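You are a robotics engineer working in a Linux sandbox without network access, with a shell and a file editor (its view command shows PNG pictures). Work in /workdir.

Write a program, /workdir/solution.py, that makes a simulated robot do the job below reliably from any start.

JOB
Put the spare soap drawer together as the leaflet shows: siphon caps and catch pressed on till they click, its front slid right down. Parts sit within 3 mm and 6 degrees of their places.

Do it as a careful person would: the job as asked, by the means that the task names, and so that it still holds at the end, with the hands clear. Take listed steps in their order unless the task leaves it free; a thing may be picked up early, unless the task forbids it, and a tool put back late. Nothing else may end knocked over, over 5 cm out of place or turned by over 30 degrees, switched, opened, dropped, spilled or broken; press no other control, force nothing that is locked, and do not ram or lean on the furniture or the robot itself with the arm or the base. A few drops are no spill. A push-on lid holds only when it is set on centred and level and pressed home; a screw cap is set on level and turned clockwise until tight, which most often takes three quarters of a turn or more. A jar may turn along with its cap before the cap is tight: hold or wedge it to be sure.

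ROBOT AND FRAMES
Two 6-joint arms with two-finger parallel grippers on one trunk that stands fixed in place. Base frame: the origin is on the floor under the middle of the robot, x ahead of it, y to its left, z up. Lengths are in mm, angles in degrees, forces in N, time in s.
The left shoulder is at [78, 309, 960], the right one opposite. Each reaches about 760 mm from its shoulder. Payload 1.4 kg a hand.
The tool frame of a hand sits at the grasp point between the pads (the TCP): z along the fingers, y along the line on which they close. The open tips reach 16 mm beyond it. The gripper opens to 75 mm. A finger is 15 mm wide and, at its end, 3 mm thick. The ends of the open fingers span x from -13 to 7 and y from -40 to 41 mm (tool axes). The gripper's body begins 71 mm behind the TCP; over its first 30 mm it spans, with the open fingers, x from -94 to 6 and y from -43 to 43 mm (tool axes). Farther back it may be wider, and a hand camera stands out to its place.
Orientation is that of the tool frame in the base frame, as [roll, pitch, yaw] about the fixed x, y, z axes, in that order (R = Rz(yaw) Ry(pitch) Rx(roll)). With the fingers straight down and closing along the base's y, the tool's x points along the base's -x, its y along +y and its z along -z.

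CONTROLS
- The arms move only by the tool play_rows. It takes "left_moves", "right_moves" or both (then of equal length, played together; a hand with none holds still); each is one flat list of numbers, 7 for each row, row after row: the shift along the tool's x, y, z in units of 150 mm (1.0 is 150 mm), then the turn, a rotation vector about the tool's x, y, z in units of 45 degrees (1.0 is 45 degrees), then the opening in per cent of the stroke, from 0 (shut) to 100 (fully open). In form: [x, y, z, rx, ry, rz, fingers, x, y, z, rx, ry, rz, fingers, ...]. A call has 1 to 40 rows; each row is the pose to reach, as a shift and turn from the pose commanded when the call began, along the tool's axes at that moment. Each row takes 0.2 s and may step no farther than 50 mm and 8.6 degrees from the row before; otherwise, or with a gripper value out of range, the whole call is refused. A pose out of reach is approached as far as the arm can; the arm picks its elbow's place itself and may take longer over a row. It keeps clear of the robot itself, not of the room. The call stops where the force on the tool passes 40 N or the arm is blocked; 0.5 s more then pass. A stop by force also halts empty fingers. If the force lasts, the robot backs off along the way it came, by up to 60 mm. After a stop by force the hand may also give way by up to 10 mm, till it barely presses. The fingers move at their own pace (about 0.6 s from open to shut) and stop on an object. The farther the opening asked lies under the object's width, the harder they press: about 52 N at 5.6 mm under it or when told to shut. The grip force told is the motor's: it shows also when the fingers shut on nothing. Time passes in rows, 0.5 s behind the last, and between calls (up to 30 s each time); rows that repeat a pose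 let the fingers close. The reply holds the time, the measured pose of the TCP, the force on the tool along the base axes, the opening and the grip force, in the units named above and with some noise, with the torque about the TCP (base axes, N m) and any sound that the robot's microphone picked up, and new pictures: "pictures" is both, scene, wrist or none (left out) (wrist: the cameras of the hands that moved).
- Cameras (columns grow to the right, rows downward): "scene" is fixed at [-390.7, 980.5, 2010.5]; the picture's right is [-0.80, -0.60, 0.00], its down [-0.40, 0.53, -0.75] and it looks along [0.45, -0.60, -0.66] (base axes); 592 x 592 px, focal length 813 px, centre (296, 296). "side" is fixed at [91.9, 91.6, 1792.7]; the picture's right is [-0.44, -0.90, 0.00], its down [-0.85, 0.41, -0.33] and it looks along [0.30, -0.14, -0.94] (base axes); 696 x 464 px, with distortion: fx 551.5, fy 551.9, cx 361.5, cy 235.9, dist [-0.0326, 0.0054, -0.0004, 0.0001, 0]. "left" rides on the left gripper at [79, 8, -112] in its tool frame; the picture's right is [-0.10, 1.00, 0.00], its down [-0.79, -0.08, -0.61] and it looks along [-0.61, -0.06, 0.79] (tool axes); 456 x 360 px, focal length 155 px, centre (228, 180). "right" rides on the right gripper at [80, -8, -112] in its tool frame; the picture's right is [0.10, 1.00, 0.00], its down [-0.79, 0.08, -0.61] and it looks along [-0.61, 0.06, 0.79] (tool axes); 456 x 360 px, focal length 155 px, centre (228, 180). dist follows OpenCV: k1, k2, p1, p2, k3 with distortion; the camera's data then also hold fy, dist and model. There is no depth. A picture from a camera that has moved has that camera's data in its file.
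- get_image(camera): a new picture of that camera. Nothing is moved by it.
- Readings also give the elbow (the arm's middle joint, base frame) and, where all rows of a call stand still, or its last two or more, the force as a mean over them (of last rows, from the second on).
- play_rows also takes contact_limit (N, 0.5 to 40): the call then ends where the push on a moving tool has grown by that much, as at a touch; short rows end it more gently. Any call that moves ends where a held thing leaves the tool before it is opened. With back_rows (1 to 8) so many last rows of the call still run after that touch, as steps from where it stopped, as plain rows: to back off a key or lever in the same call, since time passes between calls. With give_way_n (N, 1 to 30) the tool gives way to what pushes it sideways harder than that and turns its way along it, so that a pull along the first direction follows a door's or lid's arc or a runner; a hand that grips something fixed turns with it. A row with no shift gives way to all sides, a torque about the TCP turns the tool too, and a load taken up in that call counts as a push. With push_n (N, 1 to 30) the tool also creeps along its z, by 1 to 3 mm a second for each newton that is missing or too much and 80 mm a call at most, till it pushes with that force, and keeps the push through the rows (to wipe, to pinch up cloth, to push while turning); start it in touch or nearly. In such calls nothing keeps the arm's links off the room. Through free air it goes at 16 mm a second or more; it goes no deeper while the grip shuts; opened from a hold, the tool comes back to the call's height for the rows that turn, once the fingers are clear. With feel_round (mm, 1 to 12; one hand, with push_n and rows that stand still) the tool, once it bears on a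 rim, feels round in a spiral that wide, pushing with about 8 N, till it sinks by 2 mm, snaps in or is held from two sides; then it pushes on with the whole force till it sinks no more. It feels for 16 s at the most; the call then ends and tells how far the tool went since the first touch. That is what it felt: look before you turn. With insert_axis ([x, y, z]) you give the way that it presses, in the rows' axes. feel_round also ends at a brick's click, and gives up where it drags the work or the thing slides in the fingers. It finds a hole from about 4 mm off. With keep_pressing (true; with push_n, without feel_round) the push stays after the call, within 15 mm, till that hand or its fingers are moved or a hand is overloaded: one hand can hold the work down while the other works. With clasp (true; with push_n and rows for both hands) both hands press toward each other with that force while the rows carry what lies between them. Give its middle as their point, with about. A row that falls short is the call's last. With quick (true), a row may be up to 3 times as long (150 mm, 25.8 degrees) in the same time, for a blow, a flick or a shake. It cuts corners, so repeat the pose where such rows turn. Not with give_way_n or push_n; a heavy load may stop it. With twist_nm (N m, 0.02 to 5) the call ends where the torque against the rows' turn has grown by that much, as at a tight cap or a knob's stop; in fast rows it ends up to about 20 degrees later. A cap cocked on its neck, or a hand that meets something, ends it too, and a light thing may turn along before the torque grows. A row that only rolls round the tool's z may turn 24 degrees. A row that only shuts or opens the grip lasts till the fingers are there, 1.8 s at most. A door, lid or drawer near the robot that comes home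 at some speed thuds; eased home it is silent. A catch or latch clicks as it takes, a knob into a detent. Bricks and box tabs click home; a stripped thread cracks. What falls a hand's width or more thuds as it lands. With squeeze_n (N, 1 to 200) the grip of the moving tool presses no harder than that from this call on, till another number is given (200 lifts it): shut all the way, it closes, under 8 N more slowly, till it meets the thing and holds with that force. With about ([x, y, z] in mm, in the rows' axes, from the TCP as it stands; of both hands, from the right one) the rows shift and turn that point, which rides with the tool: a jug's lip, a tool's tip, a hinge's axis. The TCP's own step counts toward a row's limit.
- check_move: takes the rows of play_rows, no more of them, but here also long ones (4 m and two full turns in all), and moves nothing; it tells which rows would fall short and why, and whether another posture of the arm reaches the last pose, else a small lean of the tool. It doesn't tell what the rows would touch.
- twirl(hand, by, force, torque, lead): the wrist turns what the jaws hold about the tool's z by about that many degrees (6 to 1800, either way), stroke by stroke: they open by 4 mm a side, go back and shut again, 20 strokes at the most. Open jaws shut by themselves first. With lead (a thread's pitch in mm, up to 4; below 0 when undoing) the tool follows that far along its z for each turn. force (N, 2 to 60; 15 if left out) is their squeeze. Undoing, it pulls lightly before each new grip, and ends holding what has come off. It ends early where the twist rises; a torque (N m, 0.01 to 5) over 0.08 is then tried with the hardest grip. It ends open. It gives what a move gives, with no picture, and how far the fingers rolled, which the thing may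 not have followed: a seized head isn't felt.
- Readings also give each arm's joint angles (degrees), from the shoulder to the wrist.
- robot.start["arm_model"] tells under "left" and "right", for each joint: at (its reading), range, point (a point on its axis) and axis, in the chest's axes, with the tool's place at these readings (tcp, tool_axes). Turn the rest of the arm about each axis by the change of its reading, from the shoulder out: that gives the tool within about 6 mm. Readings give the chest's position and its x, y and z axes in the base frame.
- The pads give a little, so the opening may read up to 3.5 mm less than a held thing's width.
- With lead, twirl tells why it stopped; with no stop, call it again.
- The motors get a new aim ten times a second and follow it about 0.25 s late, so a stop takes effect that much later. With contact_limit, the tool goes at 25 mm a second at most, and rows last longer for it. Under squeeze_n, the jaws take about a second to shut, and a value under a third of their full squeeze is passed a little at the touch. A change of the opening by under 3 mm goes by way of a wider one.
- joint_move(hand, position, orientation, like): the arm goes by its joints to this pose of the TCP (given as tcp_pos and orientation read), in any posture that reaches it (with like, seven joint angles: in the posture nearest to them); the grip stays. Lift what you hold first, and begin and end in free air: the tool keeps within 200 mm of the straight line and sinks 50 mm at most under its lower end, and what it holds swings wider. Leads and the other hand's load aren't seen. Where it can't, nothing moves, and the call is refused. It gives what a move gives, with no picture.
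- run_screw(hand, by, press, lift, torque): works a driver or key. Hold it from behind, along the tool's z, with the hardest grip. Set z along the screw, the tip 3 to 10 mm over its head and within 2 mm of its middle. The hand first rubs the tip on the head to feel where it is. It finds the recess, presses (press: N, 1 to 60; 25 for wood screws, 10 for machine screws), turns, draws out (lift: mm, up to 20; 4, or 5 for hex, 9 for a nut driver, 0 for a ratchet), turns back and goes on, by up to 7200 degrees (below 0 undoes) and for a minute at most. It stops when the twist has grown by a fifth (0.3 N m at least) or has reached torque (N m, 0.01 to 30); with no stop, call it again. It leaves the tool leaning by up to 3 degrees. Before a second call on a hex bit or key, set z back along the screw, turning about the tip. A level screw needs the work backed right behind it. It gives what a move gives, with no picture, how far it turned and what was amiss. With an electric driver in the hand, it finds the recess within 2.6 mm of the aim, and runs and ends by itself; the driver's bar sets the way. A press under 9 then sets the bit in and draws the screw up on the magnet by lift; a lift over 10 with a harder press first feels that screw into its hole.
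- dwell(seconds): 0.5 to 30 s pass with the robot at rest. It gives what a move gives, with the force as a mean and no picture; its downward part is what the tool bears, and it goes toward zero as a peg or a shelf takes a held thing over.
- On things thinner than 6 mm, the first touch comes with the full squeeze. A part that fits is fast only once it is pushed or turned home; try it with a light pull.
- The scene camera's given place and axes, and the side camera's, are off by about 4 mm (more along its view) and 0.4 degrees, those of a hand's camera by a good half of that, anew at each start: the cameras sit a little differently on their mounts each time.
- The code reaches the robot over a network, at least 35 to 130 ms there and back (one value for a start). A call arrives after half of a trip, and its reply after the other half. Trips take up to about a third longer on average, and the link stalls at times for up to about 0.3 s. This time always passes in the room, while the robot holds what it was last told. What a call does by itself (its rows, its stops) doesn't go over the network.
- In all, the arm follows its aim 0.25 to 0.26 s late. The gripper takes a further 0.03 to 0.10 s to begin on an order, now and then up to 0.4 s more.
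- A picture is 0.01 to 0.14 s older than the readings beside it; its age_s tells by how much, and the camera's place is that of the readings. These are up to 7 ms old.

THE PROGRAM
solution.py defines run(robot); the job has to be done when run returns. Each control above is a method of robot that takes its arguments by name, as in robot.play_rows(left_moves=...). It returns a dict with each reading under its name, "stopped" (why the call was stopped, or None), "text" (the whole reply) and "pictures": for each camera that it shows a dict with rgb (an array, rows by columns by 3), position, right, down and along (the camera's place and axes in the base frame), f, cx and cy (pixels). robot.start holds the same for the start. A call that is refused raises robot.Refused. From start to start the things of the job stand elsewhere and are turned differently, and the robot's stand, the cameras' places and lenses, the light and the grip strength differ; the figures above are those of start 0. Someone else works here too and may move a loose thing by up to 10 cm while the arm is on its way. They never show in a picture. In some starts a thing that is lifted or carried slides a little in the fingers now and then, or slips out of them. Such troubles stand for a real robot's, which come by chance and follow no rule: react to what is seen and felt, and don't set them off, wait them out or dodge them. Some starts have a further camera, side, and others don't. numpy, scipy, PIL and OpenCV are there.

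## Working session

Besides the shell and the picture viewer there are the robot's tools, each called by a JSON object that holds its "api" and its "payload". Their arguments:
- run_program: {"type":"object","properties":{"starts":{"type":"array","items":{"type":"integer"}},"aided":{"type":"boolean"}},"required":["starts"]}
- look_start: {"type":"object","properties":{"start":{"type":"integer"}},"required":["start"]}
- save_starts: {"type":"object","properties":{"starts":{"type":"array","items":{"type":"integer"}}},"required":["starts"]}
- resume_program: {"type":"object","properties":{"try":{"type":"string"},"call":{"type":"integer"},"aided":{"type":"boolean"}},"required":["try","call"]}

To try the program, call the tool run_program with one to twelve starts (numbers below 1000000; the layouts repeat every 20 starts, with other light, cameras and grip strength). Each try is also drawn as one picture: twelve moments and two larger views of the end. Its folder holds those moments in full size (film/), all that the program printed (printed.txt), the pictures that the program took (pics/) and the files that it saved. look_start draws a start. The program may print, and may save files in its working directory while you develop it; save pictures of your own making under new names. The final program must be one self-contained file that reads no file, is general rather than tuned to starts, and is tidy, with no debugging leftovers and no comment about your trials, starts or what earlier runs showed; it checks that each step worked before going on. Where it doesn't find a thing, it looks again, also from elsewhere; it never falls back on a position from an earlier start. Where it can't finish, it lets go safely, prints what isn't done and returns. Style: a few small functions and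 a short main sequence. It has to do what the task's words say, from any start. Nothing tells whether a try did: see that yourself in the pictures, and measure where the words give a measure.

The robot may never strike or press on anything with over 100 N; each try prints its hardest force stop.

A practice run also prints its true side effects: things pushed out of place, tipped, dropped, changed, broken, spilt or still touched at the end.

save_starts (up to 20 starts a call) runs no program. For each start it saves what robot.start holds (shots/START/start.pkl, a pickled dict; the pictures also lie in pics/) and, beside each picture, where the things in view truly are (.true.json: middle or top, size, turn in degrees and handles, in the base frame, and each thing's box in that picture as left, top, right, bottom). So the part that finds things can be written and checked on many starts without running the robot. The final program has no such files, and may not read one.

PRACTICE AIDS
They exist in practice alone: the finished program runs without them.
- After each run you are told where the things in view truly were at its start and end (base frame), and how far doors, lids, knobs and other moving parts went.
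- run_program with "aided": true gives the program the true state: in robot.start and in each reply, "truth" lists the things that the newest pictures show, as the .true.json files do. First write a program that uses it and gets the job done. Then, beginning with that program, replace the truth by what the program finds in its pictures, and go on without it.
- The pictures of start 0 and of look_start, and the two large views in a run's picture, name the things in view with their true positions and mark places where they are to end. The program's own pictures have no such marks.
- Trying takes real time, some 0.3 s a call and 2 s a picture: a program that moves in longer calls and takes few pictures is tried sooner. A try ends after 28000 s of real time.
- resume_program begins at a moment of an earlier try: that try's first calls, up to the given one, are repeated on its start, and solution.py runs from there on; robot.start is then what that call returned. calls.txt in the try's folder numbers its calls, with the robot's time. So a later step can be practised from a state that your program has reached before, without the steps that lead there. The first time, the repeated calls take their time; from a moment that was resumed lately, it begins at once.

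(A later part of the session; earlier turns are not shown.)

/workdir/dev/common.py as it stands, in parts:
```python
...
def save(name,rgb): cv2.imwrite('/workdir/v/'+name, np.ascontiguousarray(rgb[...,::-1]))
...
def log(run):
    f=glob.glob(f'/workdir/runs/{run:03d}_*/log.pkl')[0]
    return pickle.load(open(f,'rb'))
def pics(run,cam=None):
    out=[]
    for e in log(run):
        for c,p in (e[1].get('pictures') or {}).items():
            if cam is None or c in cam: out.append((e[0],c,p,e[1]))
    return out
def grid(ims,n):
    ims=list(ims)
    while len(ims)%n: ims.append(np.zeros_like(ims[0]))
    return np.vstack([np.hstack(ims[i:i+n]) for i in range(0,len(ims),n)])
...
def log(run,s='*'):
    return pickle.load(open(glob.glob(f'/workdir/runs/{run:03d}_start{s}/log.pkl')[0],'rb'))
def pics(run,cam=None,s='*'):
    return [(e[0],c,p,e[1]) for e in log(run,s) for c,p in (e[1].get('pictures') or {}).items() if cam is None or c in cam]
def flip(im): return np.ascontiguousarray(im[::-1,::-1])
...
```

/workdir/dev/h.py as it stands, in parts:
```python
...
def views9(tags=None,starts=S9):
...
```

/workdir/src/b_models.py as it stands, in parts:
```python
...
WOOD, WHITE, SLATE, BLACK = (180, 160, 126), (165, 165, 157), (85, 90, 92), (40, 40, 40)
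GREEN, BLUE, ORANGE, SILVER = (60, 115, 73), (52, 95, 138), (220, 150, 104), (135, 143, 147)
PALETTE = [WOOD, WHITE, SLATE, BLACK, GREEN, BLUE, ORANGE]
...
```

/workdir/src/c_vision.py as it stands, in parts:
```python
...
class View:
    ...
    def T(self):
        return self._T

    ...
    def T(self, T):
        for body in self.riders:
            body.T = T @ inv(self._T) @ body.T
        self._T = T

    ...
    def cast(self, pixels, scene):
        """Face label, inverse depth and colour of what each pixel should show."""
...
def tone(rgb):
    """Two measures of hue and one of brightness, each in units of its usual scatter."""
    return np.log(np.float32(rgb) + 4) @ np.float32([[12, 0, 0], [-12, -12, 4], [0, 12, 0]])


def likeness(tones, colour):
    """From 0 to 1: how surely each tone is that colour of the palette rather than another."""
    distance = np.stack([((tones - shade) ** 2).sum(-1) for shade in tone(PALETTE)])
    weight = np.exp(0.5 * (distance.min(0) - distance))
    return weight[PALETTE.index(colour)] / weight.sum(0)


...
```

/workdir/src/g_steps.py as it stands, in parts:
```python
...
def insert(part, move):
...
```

```bash
cd /workdir; cat src/g_steps.py dev/pre.py dev/m1.py dev/mk.sh dev/lg.py dev/vw.py
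```

```text
# ---------------------------------------------------------------- steps

def travel(arm, tool):
    """Rises to carrying height and goes over a tool pose."""
    points = hand_points(75)[0]
    if arm.held:
        points = np.r_[points, apply(arm.grip, arm.held.corners)]
    up = aloft(arm.scene, arm.T, points)
    if up[2, 3] > arm.T[2, 3] + 10:
        arm.go(up, 15)
    arm.go(aloft(arm.scene, tool, points))


def park(arm):
    side = 1 if arm.side == "left" else -1
    goal = pose((250, 430 * side, 960), (0, 0, 25 * side)) @ pose(turn=(0, 180, 0))
    if norm(change(arm.T, goal)[:3]) > 60:
        travel(arm, arm.T)
        arm.go(goal, 35)


def refit(view, part, spread):
    shares, left = fit(view, [part], {part: spread}, 1.5)
    debug("refit", None, view, part=part, shares=shares, left=left)  #DEV
    return shares[0]


def check_grip(arm):
    """Looks how the held part sits in the fingers."""
    view, part, before = arm.look(), arm.held, arm.grip
    refit(view, part, doubt(2, 0.3, 2, 0.5, 3, 0.5, axes=arm.T))
    arm.grip = inv(arm.T) @ part.T
    debug("grip", arm, slip=change(before, arm.grip))  #DEV


def pick(part, move):
    arm, tool = move.arm, inv(part.T) @ move.start
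    arm.opening = min(75, move.grasp.width + 2 * GAP)
    travel(arm, move.start)
    clear = apply(part.T, part.corners)[:, 2].max() + 28 - move.start[2, 3]
    spread = doubt(3, 3, 3, 4, 4, 4) if part.name == "cover" else doubt(3, 3, 0.3, 0.3, 0.3, 4)
    arm.go(raised(move.start, clear + 12))
    refit(arm.look(), part, spread)
    arm.go(raised(part.T @ tool, clear - 8), 6)
    arm.settle(part.T @ tool, 1.5)
    arm.lower(raised(part.T @ tool, 3), stride=8)
    refit(arm.look(), part, spread / 9)
    arm.lower(part.T @ tool)
    arm.settle(part.T @ tool)
    off = change(np.eye(4), inv(part.T @ tool) @ arm.T) * [1, 0, 1, 0, 1, 0]
    arm.set_opening(0)
    debug("shut", arm, off=off)  #DEV
    if abs(arm.width + 1.5 - move.grasp.width) > 3:
        raise Trouble(f"the fingers missed the {part.name}")
    arm.held, arm.grip = part, inv(move.grasp.T @ pose(off[:3], off[3:]))
    arm.go(raised(arm.T, 30), 5)


def release(arm, move):
    arm.ease()
    arm.held = None
    arm.set_opening(min(75, move.grasp.width + 2 * GAP))
    arm.go(raised(arm.T, 45), 6)


def set_down(part, move):
    arm, place = move.arm, move.end @ inv(move.grasp.T)
    travel(arm, move.end)
    arm.go(raised(move.end, 30), 15)
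    check_grip(arm)
    arm.lower(raised(place @ inv(arm.grip), -4), 3)
    release(arm, move)


def insert(part, move):
    arm, drawer = move.arm, move.arm.scene.drawer
    place = inv(drawer.T) @ move.end @ inv(move.grasp.T)

    def goal(height=0):
        return raised(drawer.T @ place @ inv(arm.grip), height)

    travel(arm, move.end)
    arm.go(goal(part.stroke + 28), 15)
    check_grip(arm)
    arm.lower(goal(part.stroke + 5))
    arm.settle(goal())
    check_grip(arm)
    arm.settle(goal(), 0.3)
    left = arm.lower(goal(-6), 5, 3) - 6
    debug("stop", arm, left=left, gap=change(goal(), arm.T))  #DEV
    check_grip(arm)
    if left < 8:
        arm.heard = ""
        left = arm.lower(goal(-8), 25 if part.clicks else 10) - 8
        debug("pressed", arm, left=left, gap=change(goal(), arm.T), click="click" in arm.heard)  #DEV
    release(arm, move)
    refit(arm.look(), part, doubt(1, 1, 2, 1, 1, 1))
    debug("seated", arm, off=change(place, inv(drawer.T) @ part.T))  #DEV
import pickle, time, traceback, re as _re
LOG=[];TRUTH={};LAST={}
TN={'green cap':'green siphon cap','blue cap':'blue siphon cap','cover':'softener cover','comb':'lint comb','flap':'liquid flap','catch':'release catch','front':'drawer front'}
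TC={'green cap':((0,0,34.5),0),'blue cap':((0,0,34.5),0),'catch':((11.5,0,9),0),'flap':((0,0,37),90),'comb':((0,0,37),90),'cover':((0,0,14),0),'front':((0,0,39),0)}
def truepose(name,t):
    T=pose(t['centre'],(0,0,t['yaw']+TC[name][1]))@pose(-np.array(TC[name][0]))
    if t['tilt']==0: T[2,3]=t['foot_top_z'][0]
    return T
class Spy:
    def __init__(s,r): s.r=r;s.start=r.start;s.Refused=r.Refused;s.n=0;s.see(r.start);LOG.append(dict(kind='start',start=r.start))
    def see(s,r):
        t=r.get('truth')
        if t:
            for x in (t if isinstance(t,list) else t.get('things',[])): TRUTH[x['name']]=x
        LAST['truth']=t;LAST['t']=r.get('t',LAST.get('t'));LAST['call']=s.n
    def __getattr__(s,n):
        def f(**k):
            s.n+=1;r=getattr(s.r,n)(**k);s.see(r);return r
        return f
def debug(kind,arm=None,view=None,**k):
    e=dict(kind=kind,t=LAST.get('t'),call=LAST.get('call'),cpu=time.process_time())
    if arm is not None: e.update(side=arm.side,T=arm.T,force=arm.force,width=arm.width,held=arm.held and arm.held.name,grip=arm.grip,lag=np.array(arm.aim-arm.joints),joints=arm.joints,error=arm.error.copy(),mount=getattr(arm,'mount',None))
    if view is not None:
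        e.update(cam=view.T,rgb=view.rgb,f=view.f,centre=view.centre,truth=LAST.get('truth'),poses=[(getattr(b,'name',len(b.solids)),b.T) for b in view.scene])
    if 'reply' in k:
        r=k.pop('reply');e.update(stopped=r['stopped'],text=' '.join(l for l in r['text'].split('\n') if not _re.match(r'(left_|right_|chest|t:|truth)',l))[:300])
    if 'part' in k: k['part']=k['part'].name
    e.update(k);LOG.append(e)
def dump(): pickle.dump(LOG,open('log.pkl','wb'))
def run(robot):
    robot=Spy(robot)
    try:
        scene=Scene();arms=[Arm(robot,h,scene) for h in('left','right')]
        f=TRUTH['liquid flap']['centre'];scene.board.T=scene.drawer.T=scene.bench.T=pose((f[0]-50,f[1]-200,730))
        for p in scene.parts: p.T=truepose(p.name,TRUTH[TN[p.name]])
        for a in arms: park(a)
        for part in scene.parts:
            for leg in range(2):
                move,last=plan(arms,part);debug('plan',move.arm,name=part.name,last=last,cost=move.cost)
                for a in arms:
                    if a is not move.arm: park(a)
                try:
                    pick(part,move)
                    (insert if last else set_down)(part,move)
                except Trouble as e:
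                    debug('trouble',move.arm,why=str(e));release(move.arm,move);break
                if last: break
        for a in arms: park(a)
    except Exception: print(traceback.format_exc())
    finally: dump()
#!/bin/bash
# mk.sh main.py : development build
cd /workdir; cat src/[a-g]_*.py dev/pre.py "$@" > solution.py; python -m py_compile solution.py
from h import *
import re
def f(x,n=1): return '['+' '.join(f'{v:.{n}f}' for v in np.ravel(x))+']'
def show(run,s,level=0,lo=0,hi=1e9):
    print('== start',s);line=''
    for i,e in enumerate(log(run,s)):
        k=e['kind']
        if not lo<=i<=hi: continue
        if k=='plan': print(line);line=f"#{i} t{e['t']:.0f} {e['name']} {e['side'][0]} c{e['cost']:.0f} {'' if e['last'] else 'STOP'}:"
        elif k=='look' and (level>0 or e['slack']>2): line+=f" L{i}{f(e['shares'])}{f(e['miss'][:3])}"+('!' if e['slack']>2 else '')
        elif k=='refit' and (level>0 or e['shares'][0]<.5): line+=f" r{i}:{e['shares'][0]:.2f}"
        elif k=='shut': line+=f" w{e['width']}"
        elif k=='grip' and (level>0 or abs(e['slip']).max()>1): line+=f" g{i}{f(e['slip'][[0,2,4]])}"
        elif k=='stop': line+=f" stop{i} {e['left']:.1f}"
        elif k=='pressed': line+=f" pr {e['left']:.1f} F{e['force'][2]:.0f}{' CLICK' if e['click'] else ''}"
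        elif k=='seated': line+=f" seat{f(e['off'][:3])}"
        elif k=='trouble': line+=f" TROUBLE{i} {e['why'][:70]}"
        elif k=='note': line+=f" <{i} {e['what']}>"
        elif k=='play':
            if level>1: line+=f"\n  {i} c{e['call']} {f(e['T'][:3,3])} F{f(e['force'],0)} w{e['width']} {e['text'][:60] if level>2 else ''}"
            for w in re.findall(r'click|thud|crack|out of reach|left the|slid|slip',e['text']): line+=f" ({w}{i})"
    print(line)
if __name__=='__main__':
    a=sys.argv[1:]
    for s in a[1].split(','): show(int(a[0]),int(s),*map(int,a[2:]))
from h import *
PARTS={p.name:p for p in make_parts()};BS,DS=board_solids(),drawer_solids()
def mkview(L,i):
    """view of log entry i (look or refit) with its scene"""
    e=L[i];j=i
    while L[j]['kind']!='look': j-=1
    a=L[j];sc=[];v=View(dict(rgb=e['rgb'],f=e['f'],cx=e['centre'][0],cy=e['centre'][1]),e['cam'],sc);v.named={}
    n=len(e['poses'])
    for k,(name,T) in enumerate(e['poses']):
        S=BS if k==0 else DS if k==1 else finger_solids(a['width'],1 if a['side']=='right' else -1) if k==n-2 else PALM if k==n-1 else PARTS[name].solids
        sc.append(Body(S,T));v.named[name]=sc[-1]
    v.a=a;v.e=e
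    return v
def crop(L,i,k=4,size=110,raw=False):
    v=mkview(L,i);e=L[i];b=v.named.get(e.get('part') or v.a['held'])
    if size>=360: im=draw(v,[] if raw else [v.scene[0],v.scene[1]]+v.scene[2:-2],k,gamma=.8)
    else:
        c=v.project(apply(b.T,b.corners).mean(0)) if b else v.project(v.a['T'][:3,3]);im=draw(v,[] if raw else ([b] if b else [])+[v.scene[1]],k,(c[0],c[1],size,size),gamma=.8)
    cv2.putText(im,str(i),(3,14),0,.5,(255,255,0));return im
if __name__=='__main__':
    a=sys.argv[1:];run=int(a[0]);k,size,n=int(a[1]),int(a[2]),int(a[3]);ims=[]
    for x in a[4:]:
        s,ii=x.split(':');L=log(run,s)
        for i in ii.split(','): ims.append(crop(L,int(i.rstrip('r')),k,size,i.endswith('r')))
    save('a.png',grid(ims,n))
```

```bash
cd /workdir; cat dev/h.py dev/common.py dev/t14.py dev/t24.py dev/t27.py; ls runs runs/010* | head -60; ls shots | head -30; ls shots/0 shots/0/pics
```

```text
from common import *
import time,sys
np.set_printoptions(suppress=True,linewidth=220,precision=2)
for f in sorted(glob.glob('/workdir/src/[a-z]_*.py')): exec(compile(open(f).read(),f,'exec'))
def rtcp(r,h):
    T=np.eye(4);T[:3,:3]=Rotation.from_euler('xyz',r[h+'_orientation'],degrees=True).as_matrix();T[:3,3]=r[h+'_tcp_pos'];return T
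def pcam(p):
    T=np.eye(4);T[:3,:3]=Rotation.from_matrix(np.c_[p['right'],p['down'],p['along']]).as_matrix();T[:3,3]=p['position'];return T
def draw(v,bodies,k=3,crop=None,spacing=2,gamma=1):
    im=cv2.resize((255*(v.rgb/255)**gamma).astype(np.uint8),None,fx=k,fy=k,interpolation=cv2.INTER_CUBIC)
    for b,col in zip(bodies,itertools.cycle([(255,0,0),(255,255,0),(255,0,255),(0,255,255)])):
        P,n=v.edge_points(b,spacing)
        for x,y in v.project(P)*k: im[int(y):int(y)+1+(k>3),int(x):int(x)+1+(k>3)]=col
    if crop is not None:
        x,y,w,h=[int(c) for c in crop];x=int(np.clip(x-w//2,0,456-w));y=int(np.clip(y-h//2,0,360-h));im=im[y*k:(y+h)*k,x*k:(x+w)*k]
    return flip(im)
NAMES={'green siphon cap':(lambda:cap_solids(GREEN),(0,0,34.5),0),'blue siphon cap':(lambda:cap_solids(BLUE),(0,0,34.5),0),'release catch':(catch_solids,(11.5,0,9),0),'liquid flap':(lambda:plate_solids(SLATE),(0,0,37),90),'lint comb':(lambda:plate_solids(BLACK),(0,0,37),90),'softener cover':(cover_solids,(0,0,14),0),'drawer front':(front_solids,(0,0,39),0)}
def truepose(t):
    T=pose(t['centre'],(0,0,t['yaw']+NAMES[t['name']][2]))@pose(-np.array(NAMES[t['name']][1]))
    if t['tilt']==0: T[2,3]=t['foot_top_z'][0]
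    return T
def views9(tags=None,starts=S9):
    import common
    lock={(s,tag):T for s,tag,c,T,left,q in pickle.load(open('/workdir/dev/lock9.pkl','rb'))};BS,DS=board_solids(),drawer_solids();SS={n:x[0]() for n,x in NAMES.items()}
    for s in starts:
        O=common.board(s);tr=truth(s)
        for tag,c,p,r in pics(9,None,s):
            if tag=='start' or (tags and tag not in tags): continue
            T=lock[s,tag];H=T@inv(pcam(p))@rtcp(r,c)
            v=View(p,T,[Body(BS,pose(O)),Body(DS,pose(O)),Body(finger_solids(75,1 if c=='right' else -1),H),Body(PALM,H)])
            v.parts={n:Body(SS[n],truepose(tr[n])) for n in NAMES if n in tr};v.s,v.tag,v.tr,v.O=s,tag,tr,O
            yield v
import os; os.environ["OPENBLAS_NUM_THREADS"]="1"; os.environ["OMP_NUM_THREADS"]="1"
import pickle, json, glob, numpy as np, cv2
import sys
def load(s): return pickle.load(open(f'/workdir/shots/{s}/start.pkl','rb'))
def truth(s):
    T={}
    for f in glob.glob(f'/workdir/shots/{s}/pics/*.true.json'):
        for t in json.load(open(f))['things']: T[t['name']]=t
    return T
def save(name,rgb): cv2.imwrite('/workdir/v/'+name, np.ascontiguousarray(rgb[...,::-1]))
def proj(p,X):
    X=np.atleast_2d(np.array(X,float))-p['position']
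    x=X@p['right'];y=X@p['down'];z=X@p['along']
    x=x/z;y=y/z
    if 'dist' in p:
        k1,k2,p1,p2,k3=p['dist'];r=x*x+y*y;k=1+k1*r+k2*r*r+k3*r**3
        x,y=x*k+2*p1*x*y+p2*(r+2*x*x),y*k+p1*(r+2*y*y)+2*p2*x*y
    return np.c_[p['f']*x+p['cx'],p.get('fy',p['f'])*y+p['cy']]
def log(run):
    f=glob.glob(f'/workdir/runs/{run:03d}_*/log.pkl')[0]
    return pickle.load(open(f,'rb'))
def pics(run,cam=None):
    out=[]
    for e in log(run):
        for c,p in (e[1].get('pictures') or {}).items():
            if cam is None or c in cam: out.append((e[0],c,p,e[1]))
    return out
def grid(ims,n):
    ims=list(ims)
    while len(ims)%n: ims.append(np.zeros_like(ims[0]))
    return np.vstack([np.hstack(ims[i:i+n]) for i in range(0,len(ims),n)])
def up(im,k): return cv2.resize(im,None,fx=k,fy=k,interpolation=cv2.INTER_CUBIC)
BOARD={0:(485,-80),6:(435,20),7:(385,70)}
def board(s):
    T=truth(s%20);f=T['liquid flap']['centre'];return np.array([f[0]-50,f[1]-200,730.])
def rectify(p,O,U,V,ur,vr,k):
    u=np.arange(ur[0],ur[1],1/k);v=np.arange(vr[0],vr[1],1/k)
    uu,vv=np.meshgrid(u,v)
    X=np.array(O)+uu.reshape(-1,1)*np.array(U)+vv.reshape(-1,1)*np.array(V)
    q=proj(p,X).reshape(len(v),len(u),2).astype(np.float32)
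    return cv2.remap(p['rgb'],q[...,0]-.5,q[...,1]-.5,cv2.INTER_CUBIC)
def ticks(im,ur,vr,k,step=10):
    im=im.copy()
    for u in range(int(np.ceil(ur[0]/step))*step,int(ur[1]),step):
        x=int((u-ur[0])*k);cv2.line(im,(x,0),(x,8),(255,0,0),1)
        if u%(2*step)==0: cv2.putText(im,str(u),(x-10,20),0,.35,(255,255,0),1)
        for v in range(int(np.ceil(vr[0]/step))*step,int(vr[1]),step): cv2.circle(im,(x,int((v-vr[0])*k)),1,(255,0,0),-1)
    for v in range(int(np.ceil(vr[0]/step))*step,int(vr[1]),step):
        y=int((v-vr[0])*k);cv2.putText(im,str(v),(2,y+4),0,.35,(255,255,0),1)
    return im
def log(run,s='*'):
    return pickle.load(open(glob.glob(f'/workdir/runs/{run:03d}_start{s}/log.pkl')[0],'rb'))
def pics(run,cam=None,s='*'):
    return [(e[0],c,p,e[1]) for e in log(run,s) for c,p in (e[1].get('pictures') or {}).items() if cam is None or c in cam]
def flip(im): return np.ascontiguousarray(im[::-1,::-1])
S9=[0,2,3,5,7,10,11,13,15,16,17,19]
def plot(series,name='a.png',w=1300,h=150):
    """series: list of (title, y, colours or None)"""
    ims=[]
    for title,y,c in series:
        y=np.asarray(y,float);im=np.full((h,w,3),255,np.uint8);lo,hi=np.nanmin(y),np.nanmax(y);hi+=1e-9
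        f=lambda v:int(h-8-(v-lo)/(hi-lo)*(h-16))
        if lo<0<hi: cv2.line(im,(0,f(0)),(w,f(0)),(200,200,200))
        for i,v in enumerate(y): cv2.circle(im,(int(10+i*(w-20)/len(y)),f(v)),2,(0,0,0) if c is None else c[i],-1)
        cv2.putText(im,f'{title} {lo:.2f}..{hi:.2f}',(4,12),0,.45,(0,120,0));im[-1]=0;ims.append(im)
    save(name,np.vstack(ims))
from h import *
COL={'green siphon cap':GREEN,'blue siphon cap':BLUE,'release catch':ORANGE,'softener cover':BLUE,'drawer front':WHITE}
for v in views9(['R0','R1','L0','L1']):
    out=[]
    if v.tag=='R0':
        th=Body(v.scene[1].solids);th.colour=WHITE;th.rests=[np.eye(4)];th.freedom=np.array([2,2,.5,.2,.2,1]);sc=v.scene;v.scene=sc[2:]
        T,s=guesses(v,th,pose((410,-30,730)));v.scene=sc;out.append(f'drawer {s:.2f} {change(sc[1].T,T)[[0,1,5]].round()}')
    for n,c in COL.items():
        if n not in v.parts or (n=='softener cover')!=(v.tag[0]=='L'): continue
        th=v.parts[n];th.colour=c;th.rests=[np.eye(4)];th.freedom=np.array([1,1,0,0,0,2] if n!='softener cover' else [1,1,.7,1,1,1.5]);t=time.time()
        T,s=guesses(v,th,v.scene[0].T);out.append(f'{n[:9]} {s:.2f} {change(th.T,T)[[0,1] if "cap" in n else [0,1,5]].round()}')
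    print(v.s,v.tag,' | '.join(out),round(time.time()-t,1))
from sf import *
from vw import mkview,PARTS
from lg import f
def lathe(profile,colour):
    a=np.arange(16)*np.pi/8
    return Solid([(r*np.cos(t),r*np.sin(t),z) for t in a for r,z in profile],colour,True)
def cap(r=9.15,h=37.7,rs=5.6,top=69,c=1.,cb=.5,g=7.):
    return [lathe([(r-cb,0),(r,cb),(r,h)],GREEN),lathe([(g,h-1),(g,h+.05)],BLACK),lathe([(rs,h-1),(rs,top-c),(rs-c,top)],GREEN)]
def capb(r=9.15,h=37.7,rs=5.6,top=69,c=1.,cb=.5,g=7.):
    return [lathe([(r-cb,0),(r,cb),(r,h)],BLUE),lathe([(g,h-1),(g,h+.05)],BLACK),lathe([(rs,h-1),(rs,top-c),(rs-c,top)],BLUE)]
def catch(r=9.1,h=18.,l=31.5,w=7.5,z0=14.,z1=17.9): return [lathe([(r,0),(r,h)],ORANGE),box((0,l),(-w,w),(z0,z1),ORANGE)]
def plate(l=34.25,t=1.5,h=54.8,tl=16.,th=74.,tt=1.5): return [box((-l,l),(-t,t),(0,h),SLATE),box((-tl,tl),(-tt,tt),(50,th),SLATE)]
def collect(runs):
    V=[]
    for run,s in runs:
        L=log(run,s);done=set()
        for i,e in enumerate(L):
            if e['kind']=='refit':
                v=mkview(L,i);v.riders=v.scene[-2:]+[v.named.get(v.a['held'])]*bool(v.a['held'])
                q,_=fit(v,v.scene[:2],{v:doubt(1,1,1,.3,.3,.3),v.scene[1]:doubt(.5,.5,.01,.01,.01,.15)},3)
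                b=v.named[e['part']];v.scene.remove(b);v.part=e['part'];v.pT=b.T;v.held=bool(v.a['held']);v.id=(run,s,i);v.q=q
                v.tool=v.T@inv(v.a['mount']);v.truth={t['name']:t for t in e['truth'] or []}
                nxt=[x['kind'] for x in L[i+1:i+2]];prev=[x['kind'] for x in L[i-2:i]]
                v.phase='stop' if 'stop' in prev else 'seated' if nxt==['seated'] else 'held' if v.held else 'free'
                V.append(v)
    return V
if __name__=='__main__':
    V=collect([(10,1),(10,4),(10,5),(10,16)]);pickle.dump(V,open('V10.pkl','wb'));print(len(V))
from t24 import *
from vw import PARTS
V=pickle.load(open('V10.pkl','rb'));last=None
for v in V:
    if not v.held: continue
    P=PARTS[v.part];b=Body(P.solids,v.tool@v.a['grip']);v.scene.append(b)
    for k in range(2): q,left=fit(v,[b],{b:doubt(2,.3,2,.5,3,.5,axes=v.tool)},1.5)
    g=inv(v.tool)@b.T
    if last!=(v.id[1],v.part): print();print(v.id[1],v.part[:5],end=' ')
    last=(v.id[1],v.part)
    print(f"{q[0]:.2f}{f(g[:3,3])}",end=' ')
    if v.phase=='stop':
        d=inv(v.scene[1].T)@b.T;print('SEAT',f(d[:3,3]-P.seat[:3,3]),'tilt',f(np.degrees(d[:2,2])),'sd',f(np.sqrt(np.diag(left))[:3]),end='')
runs:
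002_start1
003_start1
004_start12
005_start8
006_start8
007_start8
008_start12
009_start0
009_start10
009_start11
009_start13
009_start15
009_start16
009_start17
009_start19
009_start2
009_start3
009_start5
009_start7
010_start1
010_start16
010_start4
010_start5

runs/010_start1:
calls.txt
film
film.png
log.pkl
pics
printed.txt
solution.py

runs/010_start16:
calls.txt
film
film.png
log.pkl
pics
printed.txt
solution.py

runs/010_start4:
calls.txt
film
film.png
log.pkl
pics
printed.txt
solution.py

runs/010_start5:
calls.txt
film
film.png
log.pkl
pics
printed.txt
solution.py
0
1
10
11
12
13
14
15
16
17
18
19
2
3
4
5
6
7
8
9
shots/0:
pics
start.pkl

shots/0/pics:
000_left.json
000_left.png
000_left.true.json
000_right.json
000_right.png
000_right.true.json
000_scene.json
000_scene.png
000_scene.true.json
000_side.json
000_side.png
000_side.true.json
```

View /workdir/start0/pics/000_scene.png

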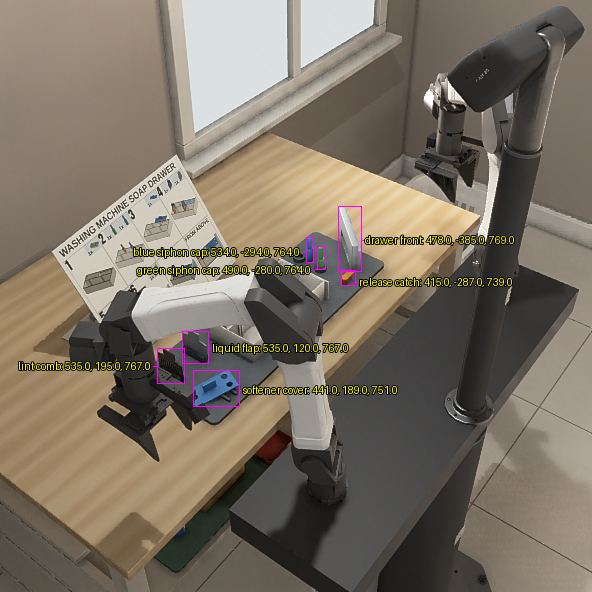

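```bash
cd /workdir/dev; cat > t30.py <<'E'
from h import *
ims=[]
for s in (0,13):
    for tag,c,p,r in pics(9,None,s):
        if tag!='start': print(s,tag,c,np.round(r[c+'_tcp_pos']),np.round(r[c+'_orientation']));ims.append(flip(p['rgb']))
save('a.png',grid(ims,4))
E
python t30.py; cat e6.py | head -60
```

```text
0 R0 right [ 347. -121.  931.] [ 180.   10. -170.]
0 L0 left [347. 258. 932.] [-180.   10. -179.]
0 R1 right [ 488. -309.  893.] [-179.   10. -180.]
0 front right [ 478. -383.  856.] [180.  10. 136.]
0 catch right [ 417. -289.  848.] [-179.   10.   90.]
0 pipe right [521. -18. 876.] [-180.   26. -145.]
0 L1 left [464. 117. 906.] [-179.   10.  180.]
0 cover left [440. 189. 843.] [ 179.   10. -112.]
13 R0 right [ 351. -120.  928.] [ 180.    9. -170.]
13 L0 left [346. 264. 928.] [-180.   10. -180.]
13 R1 right [ 432. -310.  892.] [-180.   10.  180.]
13 front right [ 437. -363.  858.] [-180.   10.  180.]
13 catch right [ 389. -292.  849.] [ 179.    9. -152.]
13 pipe right [469. -11. 873.] [-180.   26. -144.]
13 L1 left [407. 118. 901.] [-179.   10.  180.]
13 cover left [525. 288. 846.] [179.  10. 122.]
def run(robot):
    b=Bot(robot);T={t['name']:t for t in robot.start['truth']}
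    K={h:Chain(robot.start['arm_model'][h],robot.start['chest position']) for h in('left','right')}
    def ok(h,G):
        q=K[h].inverse(G)
        if q is None: return False
        q[5]=(q[5]+180)%360-180
        return (q>K[h].range[:,0]+2).all() and (q<K[h].range[:,1]-2).all()
    def see(h,tag,p,yaws,pitches=(-10,-25,-35),grip=100):
        for pitch in pitches:
            for yaw in yaws:
                G=down(p,yaw,pitch)
                if ok(h,G):
                    if abs(turn_of(G@inv(b.tcp(h)))).max()>90: b.goto(h,down(b.tcp(h)[:3,3]*[1,1,0]+[0,0,900],0,-15),step=45,turn=8)
                    b.goto(h,G,tag=tag,pictures='wrist',hold=1,step=45,turn=8,grip=grip)
                    T.update({t['name']:t for t in b.last['truth']});return
    try:
        b.goto('left',down([250,430,960],25),tag='park',step=45)
        see('right','R0',[350,-120,930],[10])
        see('left','L0',[350,260,930],[0])
        b.goto('left',down([250,430,960],25),tag='park',step=45)
        f=T['liquid flap']['centre'];B=np.array([f[0]-50,f[1]-200,730.])
        see('right','R1',B+[0,-230,160],[0])
        t=T['drawer front'];y=(t['yaw']+90+90)%180-90
        see('right','front',np.array(t['centre'])+[0,0,85],[y])
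        t=T['release catch'];y=(t['yaw']+90)%180-90
        see('right','catch',np.array(t['centre'])+[0,0,115],[y])
        see('right','pipe',B+[37,60,135],[35],(-25,-35))
        b.goto('right',down([250,-430,960],-25),tag='park',step=45)
        see('left','L1',B+[-20,200,170],[0])
        t=T['softener cover'];y=(t['yaw']+110)%180-110
        if t['centre'][0]>260: see('left','cover',np.array(t['centre'])+[0,0,100],[y])
    finally: dump()
```

View /workdir/v/a.png

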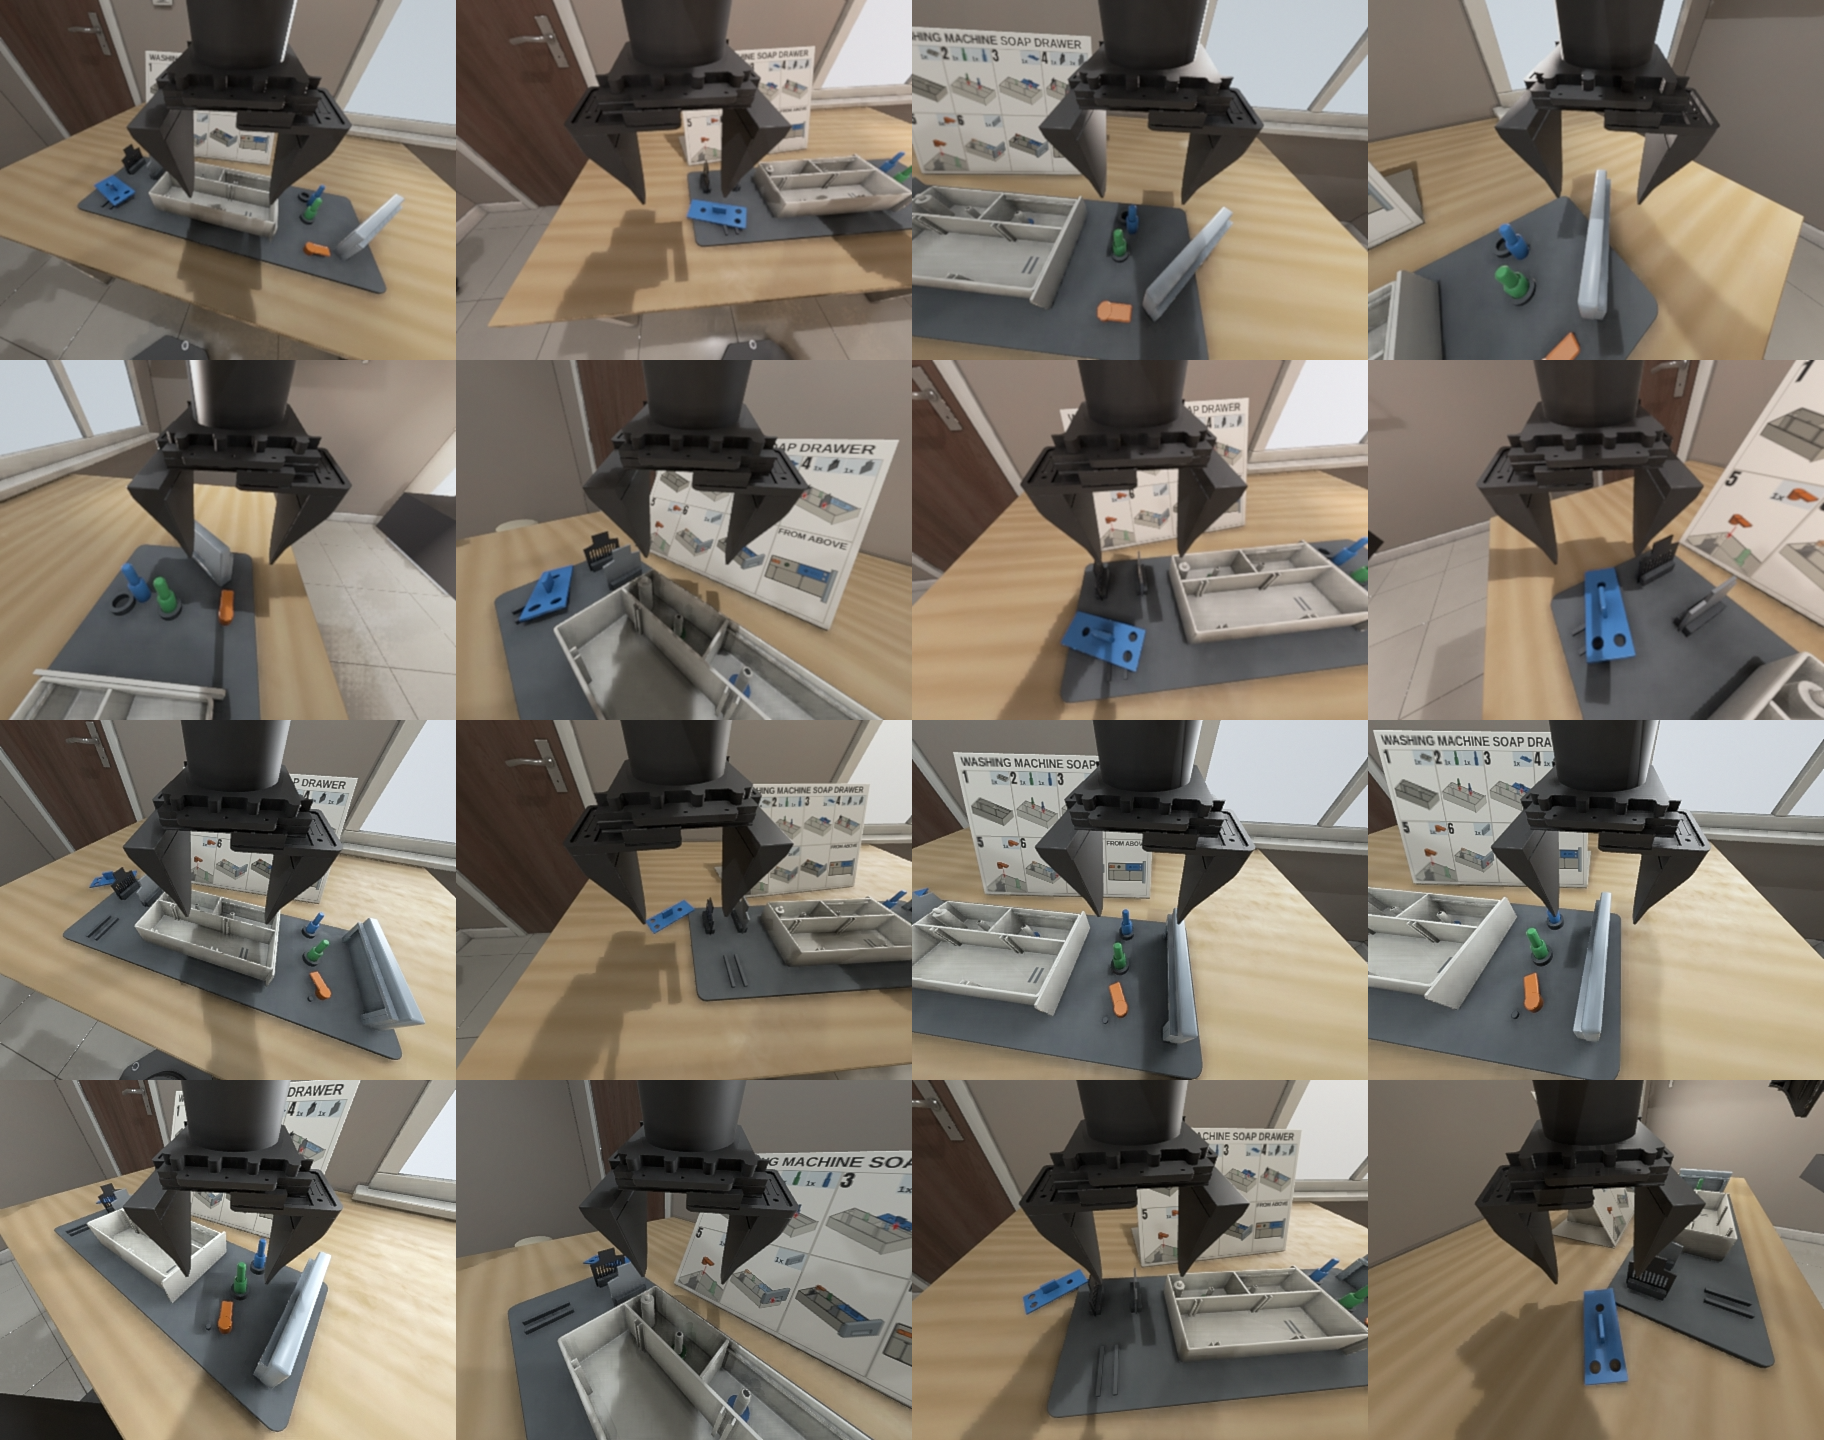

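```bash
cd /workdir/dev; cat > t31.py <<'E'
from h import *
PALETTE[:]=[WOOD, WHITE, SLATE, BLACK, GREEN, BLUE, ORANGE, SILVER]
ims=[]
for v in views9(['R1']):
    tones = tone(v.smooth)
    tones -= np.median(tones[likeness(tones, WOOD) > 0.5], 0) - tone(WOOD)
    L=np.stack([likeness(tones,c) for c in PALETTE],-1)
    cols=np.array([(255,200,0),(255,255,255),(70,70,70),(0,0,0),(0,255,0),(0,0,255),(255,0,0),(255,0,255)])
    ims.append(flip((L@cols).astype(np.uint8))[120:])
    fr=v.parts['drawer front'];px=np.mgrid[1.5:456:3,1.5:360:3].T.reshape(-1,2)
    near0=v.cast(px,v.scene);near1=v.cast(px,v.scene+[fr]);m=near0[0]!=near1[0]
    t=tones[px[:,1].astype(int),px[:,0].astype(int)];b=(near1[2]==SLATE).all(1);w=(near1[2]==WHITE).all(1)
    print(v.s,'front',np.percentile(t[m],[15,50,85],axis=0).T.round(1).tolist(),'board',np.median(t[b],0).round(1),'white',np.median(t[w],0).round(1))
print(tone(PALETTE).round(1).tolist())
save('a.png',grid(ims,3))
E
python t31.py; python - <<'E'
import sys;sys.path.insert(0,'/workdir/dev')
from common import *
L=log(10,16);n=0
for i,e in enumerate(L):
    if e['kind']=='play' and 'reach' in e['text']:
        print(i,e['stopped'],e['text'],np.round(e['T'][:3],2).tolist());n+=1
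        if n>1:break
E
```

```text
0 front [[-0.7, -0.6, -0.3], [0.2, 0.4, 0.6], [18.0, 19.3, 20.5]] board [-0.6  0.4 17.4] white [-0.  -0.4 19.4]
2 front [[-0.8, -0.6, -0.4], [-0.0, 0.2, 0.3], [17.0, 18.0, 20.4]] board [-0.5  0.1 17.1] white [ 0.2 -0.8 19.4]
3 front [[-0.9, -0.7, -0.3], [-0.1, 0.2, 0.4], [16.0, 17.3, 19.9]] board [-0.5  0.1 17. ] white [ 0.2 -0.8 19.2]
5 front [[-1.0, -0.8, -0.6], [0.4, 0.6, 0.7], [17.3, 18.9, 20.0]] board [-0.8  0.5 17.6] white [-0.2 -0.3 19.6]
7 front [[-0.9, -0.7, 0.1], [-0.6, 0.5, 0.7], [18.2, 19.5, 20.7]] board [-0.8  0.6 17.5] white [-0.2 -0.3 19.5]
10 front [[-0.7, -0.5, -0.2], [-0.2, 0.1, 0.2], [16.8, 18.8, 20.6]] board [-0.5 -0.  17. ] white [ 0.2 -0.9 19.3]
11 front [[-1.3, -1.2, -1.0], [0.6, 0.8, 0.9], [18.7, 19.4, 20.0]] board [-1.1  0.7 18.1] white [-0.4 -0.1 20.2]
13 front [[-0.8, -0.6, -0.3], [-0.0, 0.3, 0.4], [17.1, 18.5, 20.3]] board [-0.5  0.1 17.6] white [ 0.2 -0.8 19.8]
15 front [[-1.0, -0.9, -0.7], [0.2, 0.4, 0.5], [18.0, 18.9, 19.3]] board [-0.9  0.4 18.1] white [-0.2 -0.4 20. ]
16 front [[-0.9, -0.8, -0.6], [0.4, 0.5, 0.6], [18.1, 19.1, 19.5]] board [-0.7  0.4 18.3] white [-0.  -0.4 20.2]
17 front [[-1.0, -0.9, -0.6], [0.2, 0.5, 0.7], [17.0, 18.8, 20.2]] board [-0.7  0.4 17.6] white [-0.1 -0.6 19.6]
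19 front [[-1.3, -1.1, -0.8], [0.4, 0.7, 0.9], [17.3, 19.0, 21.1]] board [-0.9  0.5 18.1] white [-0.2 -0.4 20.1]
[[1.399999976158142, -2.799999952316284, 20.399999618530273], [0.0, -0.6000000238418579, 20.5], [-0.699999988079071, 0.30000001192092896, 18.200000762939453], [0.0, -0.0, 15.100000381469727], [-7.400000095367432, -5.199999809265137, 19.100000381469727], [-6.800000190734863, 4.300000190734863, 18.399999618530273], [4.5, -4.300000190734863, 20.100000381469727], [-0.699999988079071, 0.30000001192092896, 20.0]]
224 None left hand out of reach, approached as far as the arm can: row 5 (row 5: the arm would meet the robot's body; short by 4.0 mm and 2.0 degrees) left joints allow a turn about the tool's z of: [0.0, -210.0] [[0.36, 0.93, -0.01, 227.2], [0.89, -0.34, -0.3, 258.79], [-0.28, 0.1, -0.95, 789.96]]
225 None left hand out of reach, approached as far as the arm can: row 3 (row 3: the arm would meet the robot's body; short by 2.0 mm and 3.0 degrees) left joints allow a turn about the tool's z of: [0.0, -210.0] [[0.36, 0.93, -0.01, 227.2], [0.89, -0.34, -0.3, 258.79], [-0.28, 0.1, -0.95, 789.96]]
```

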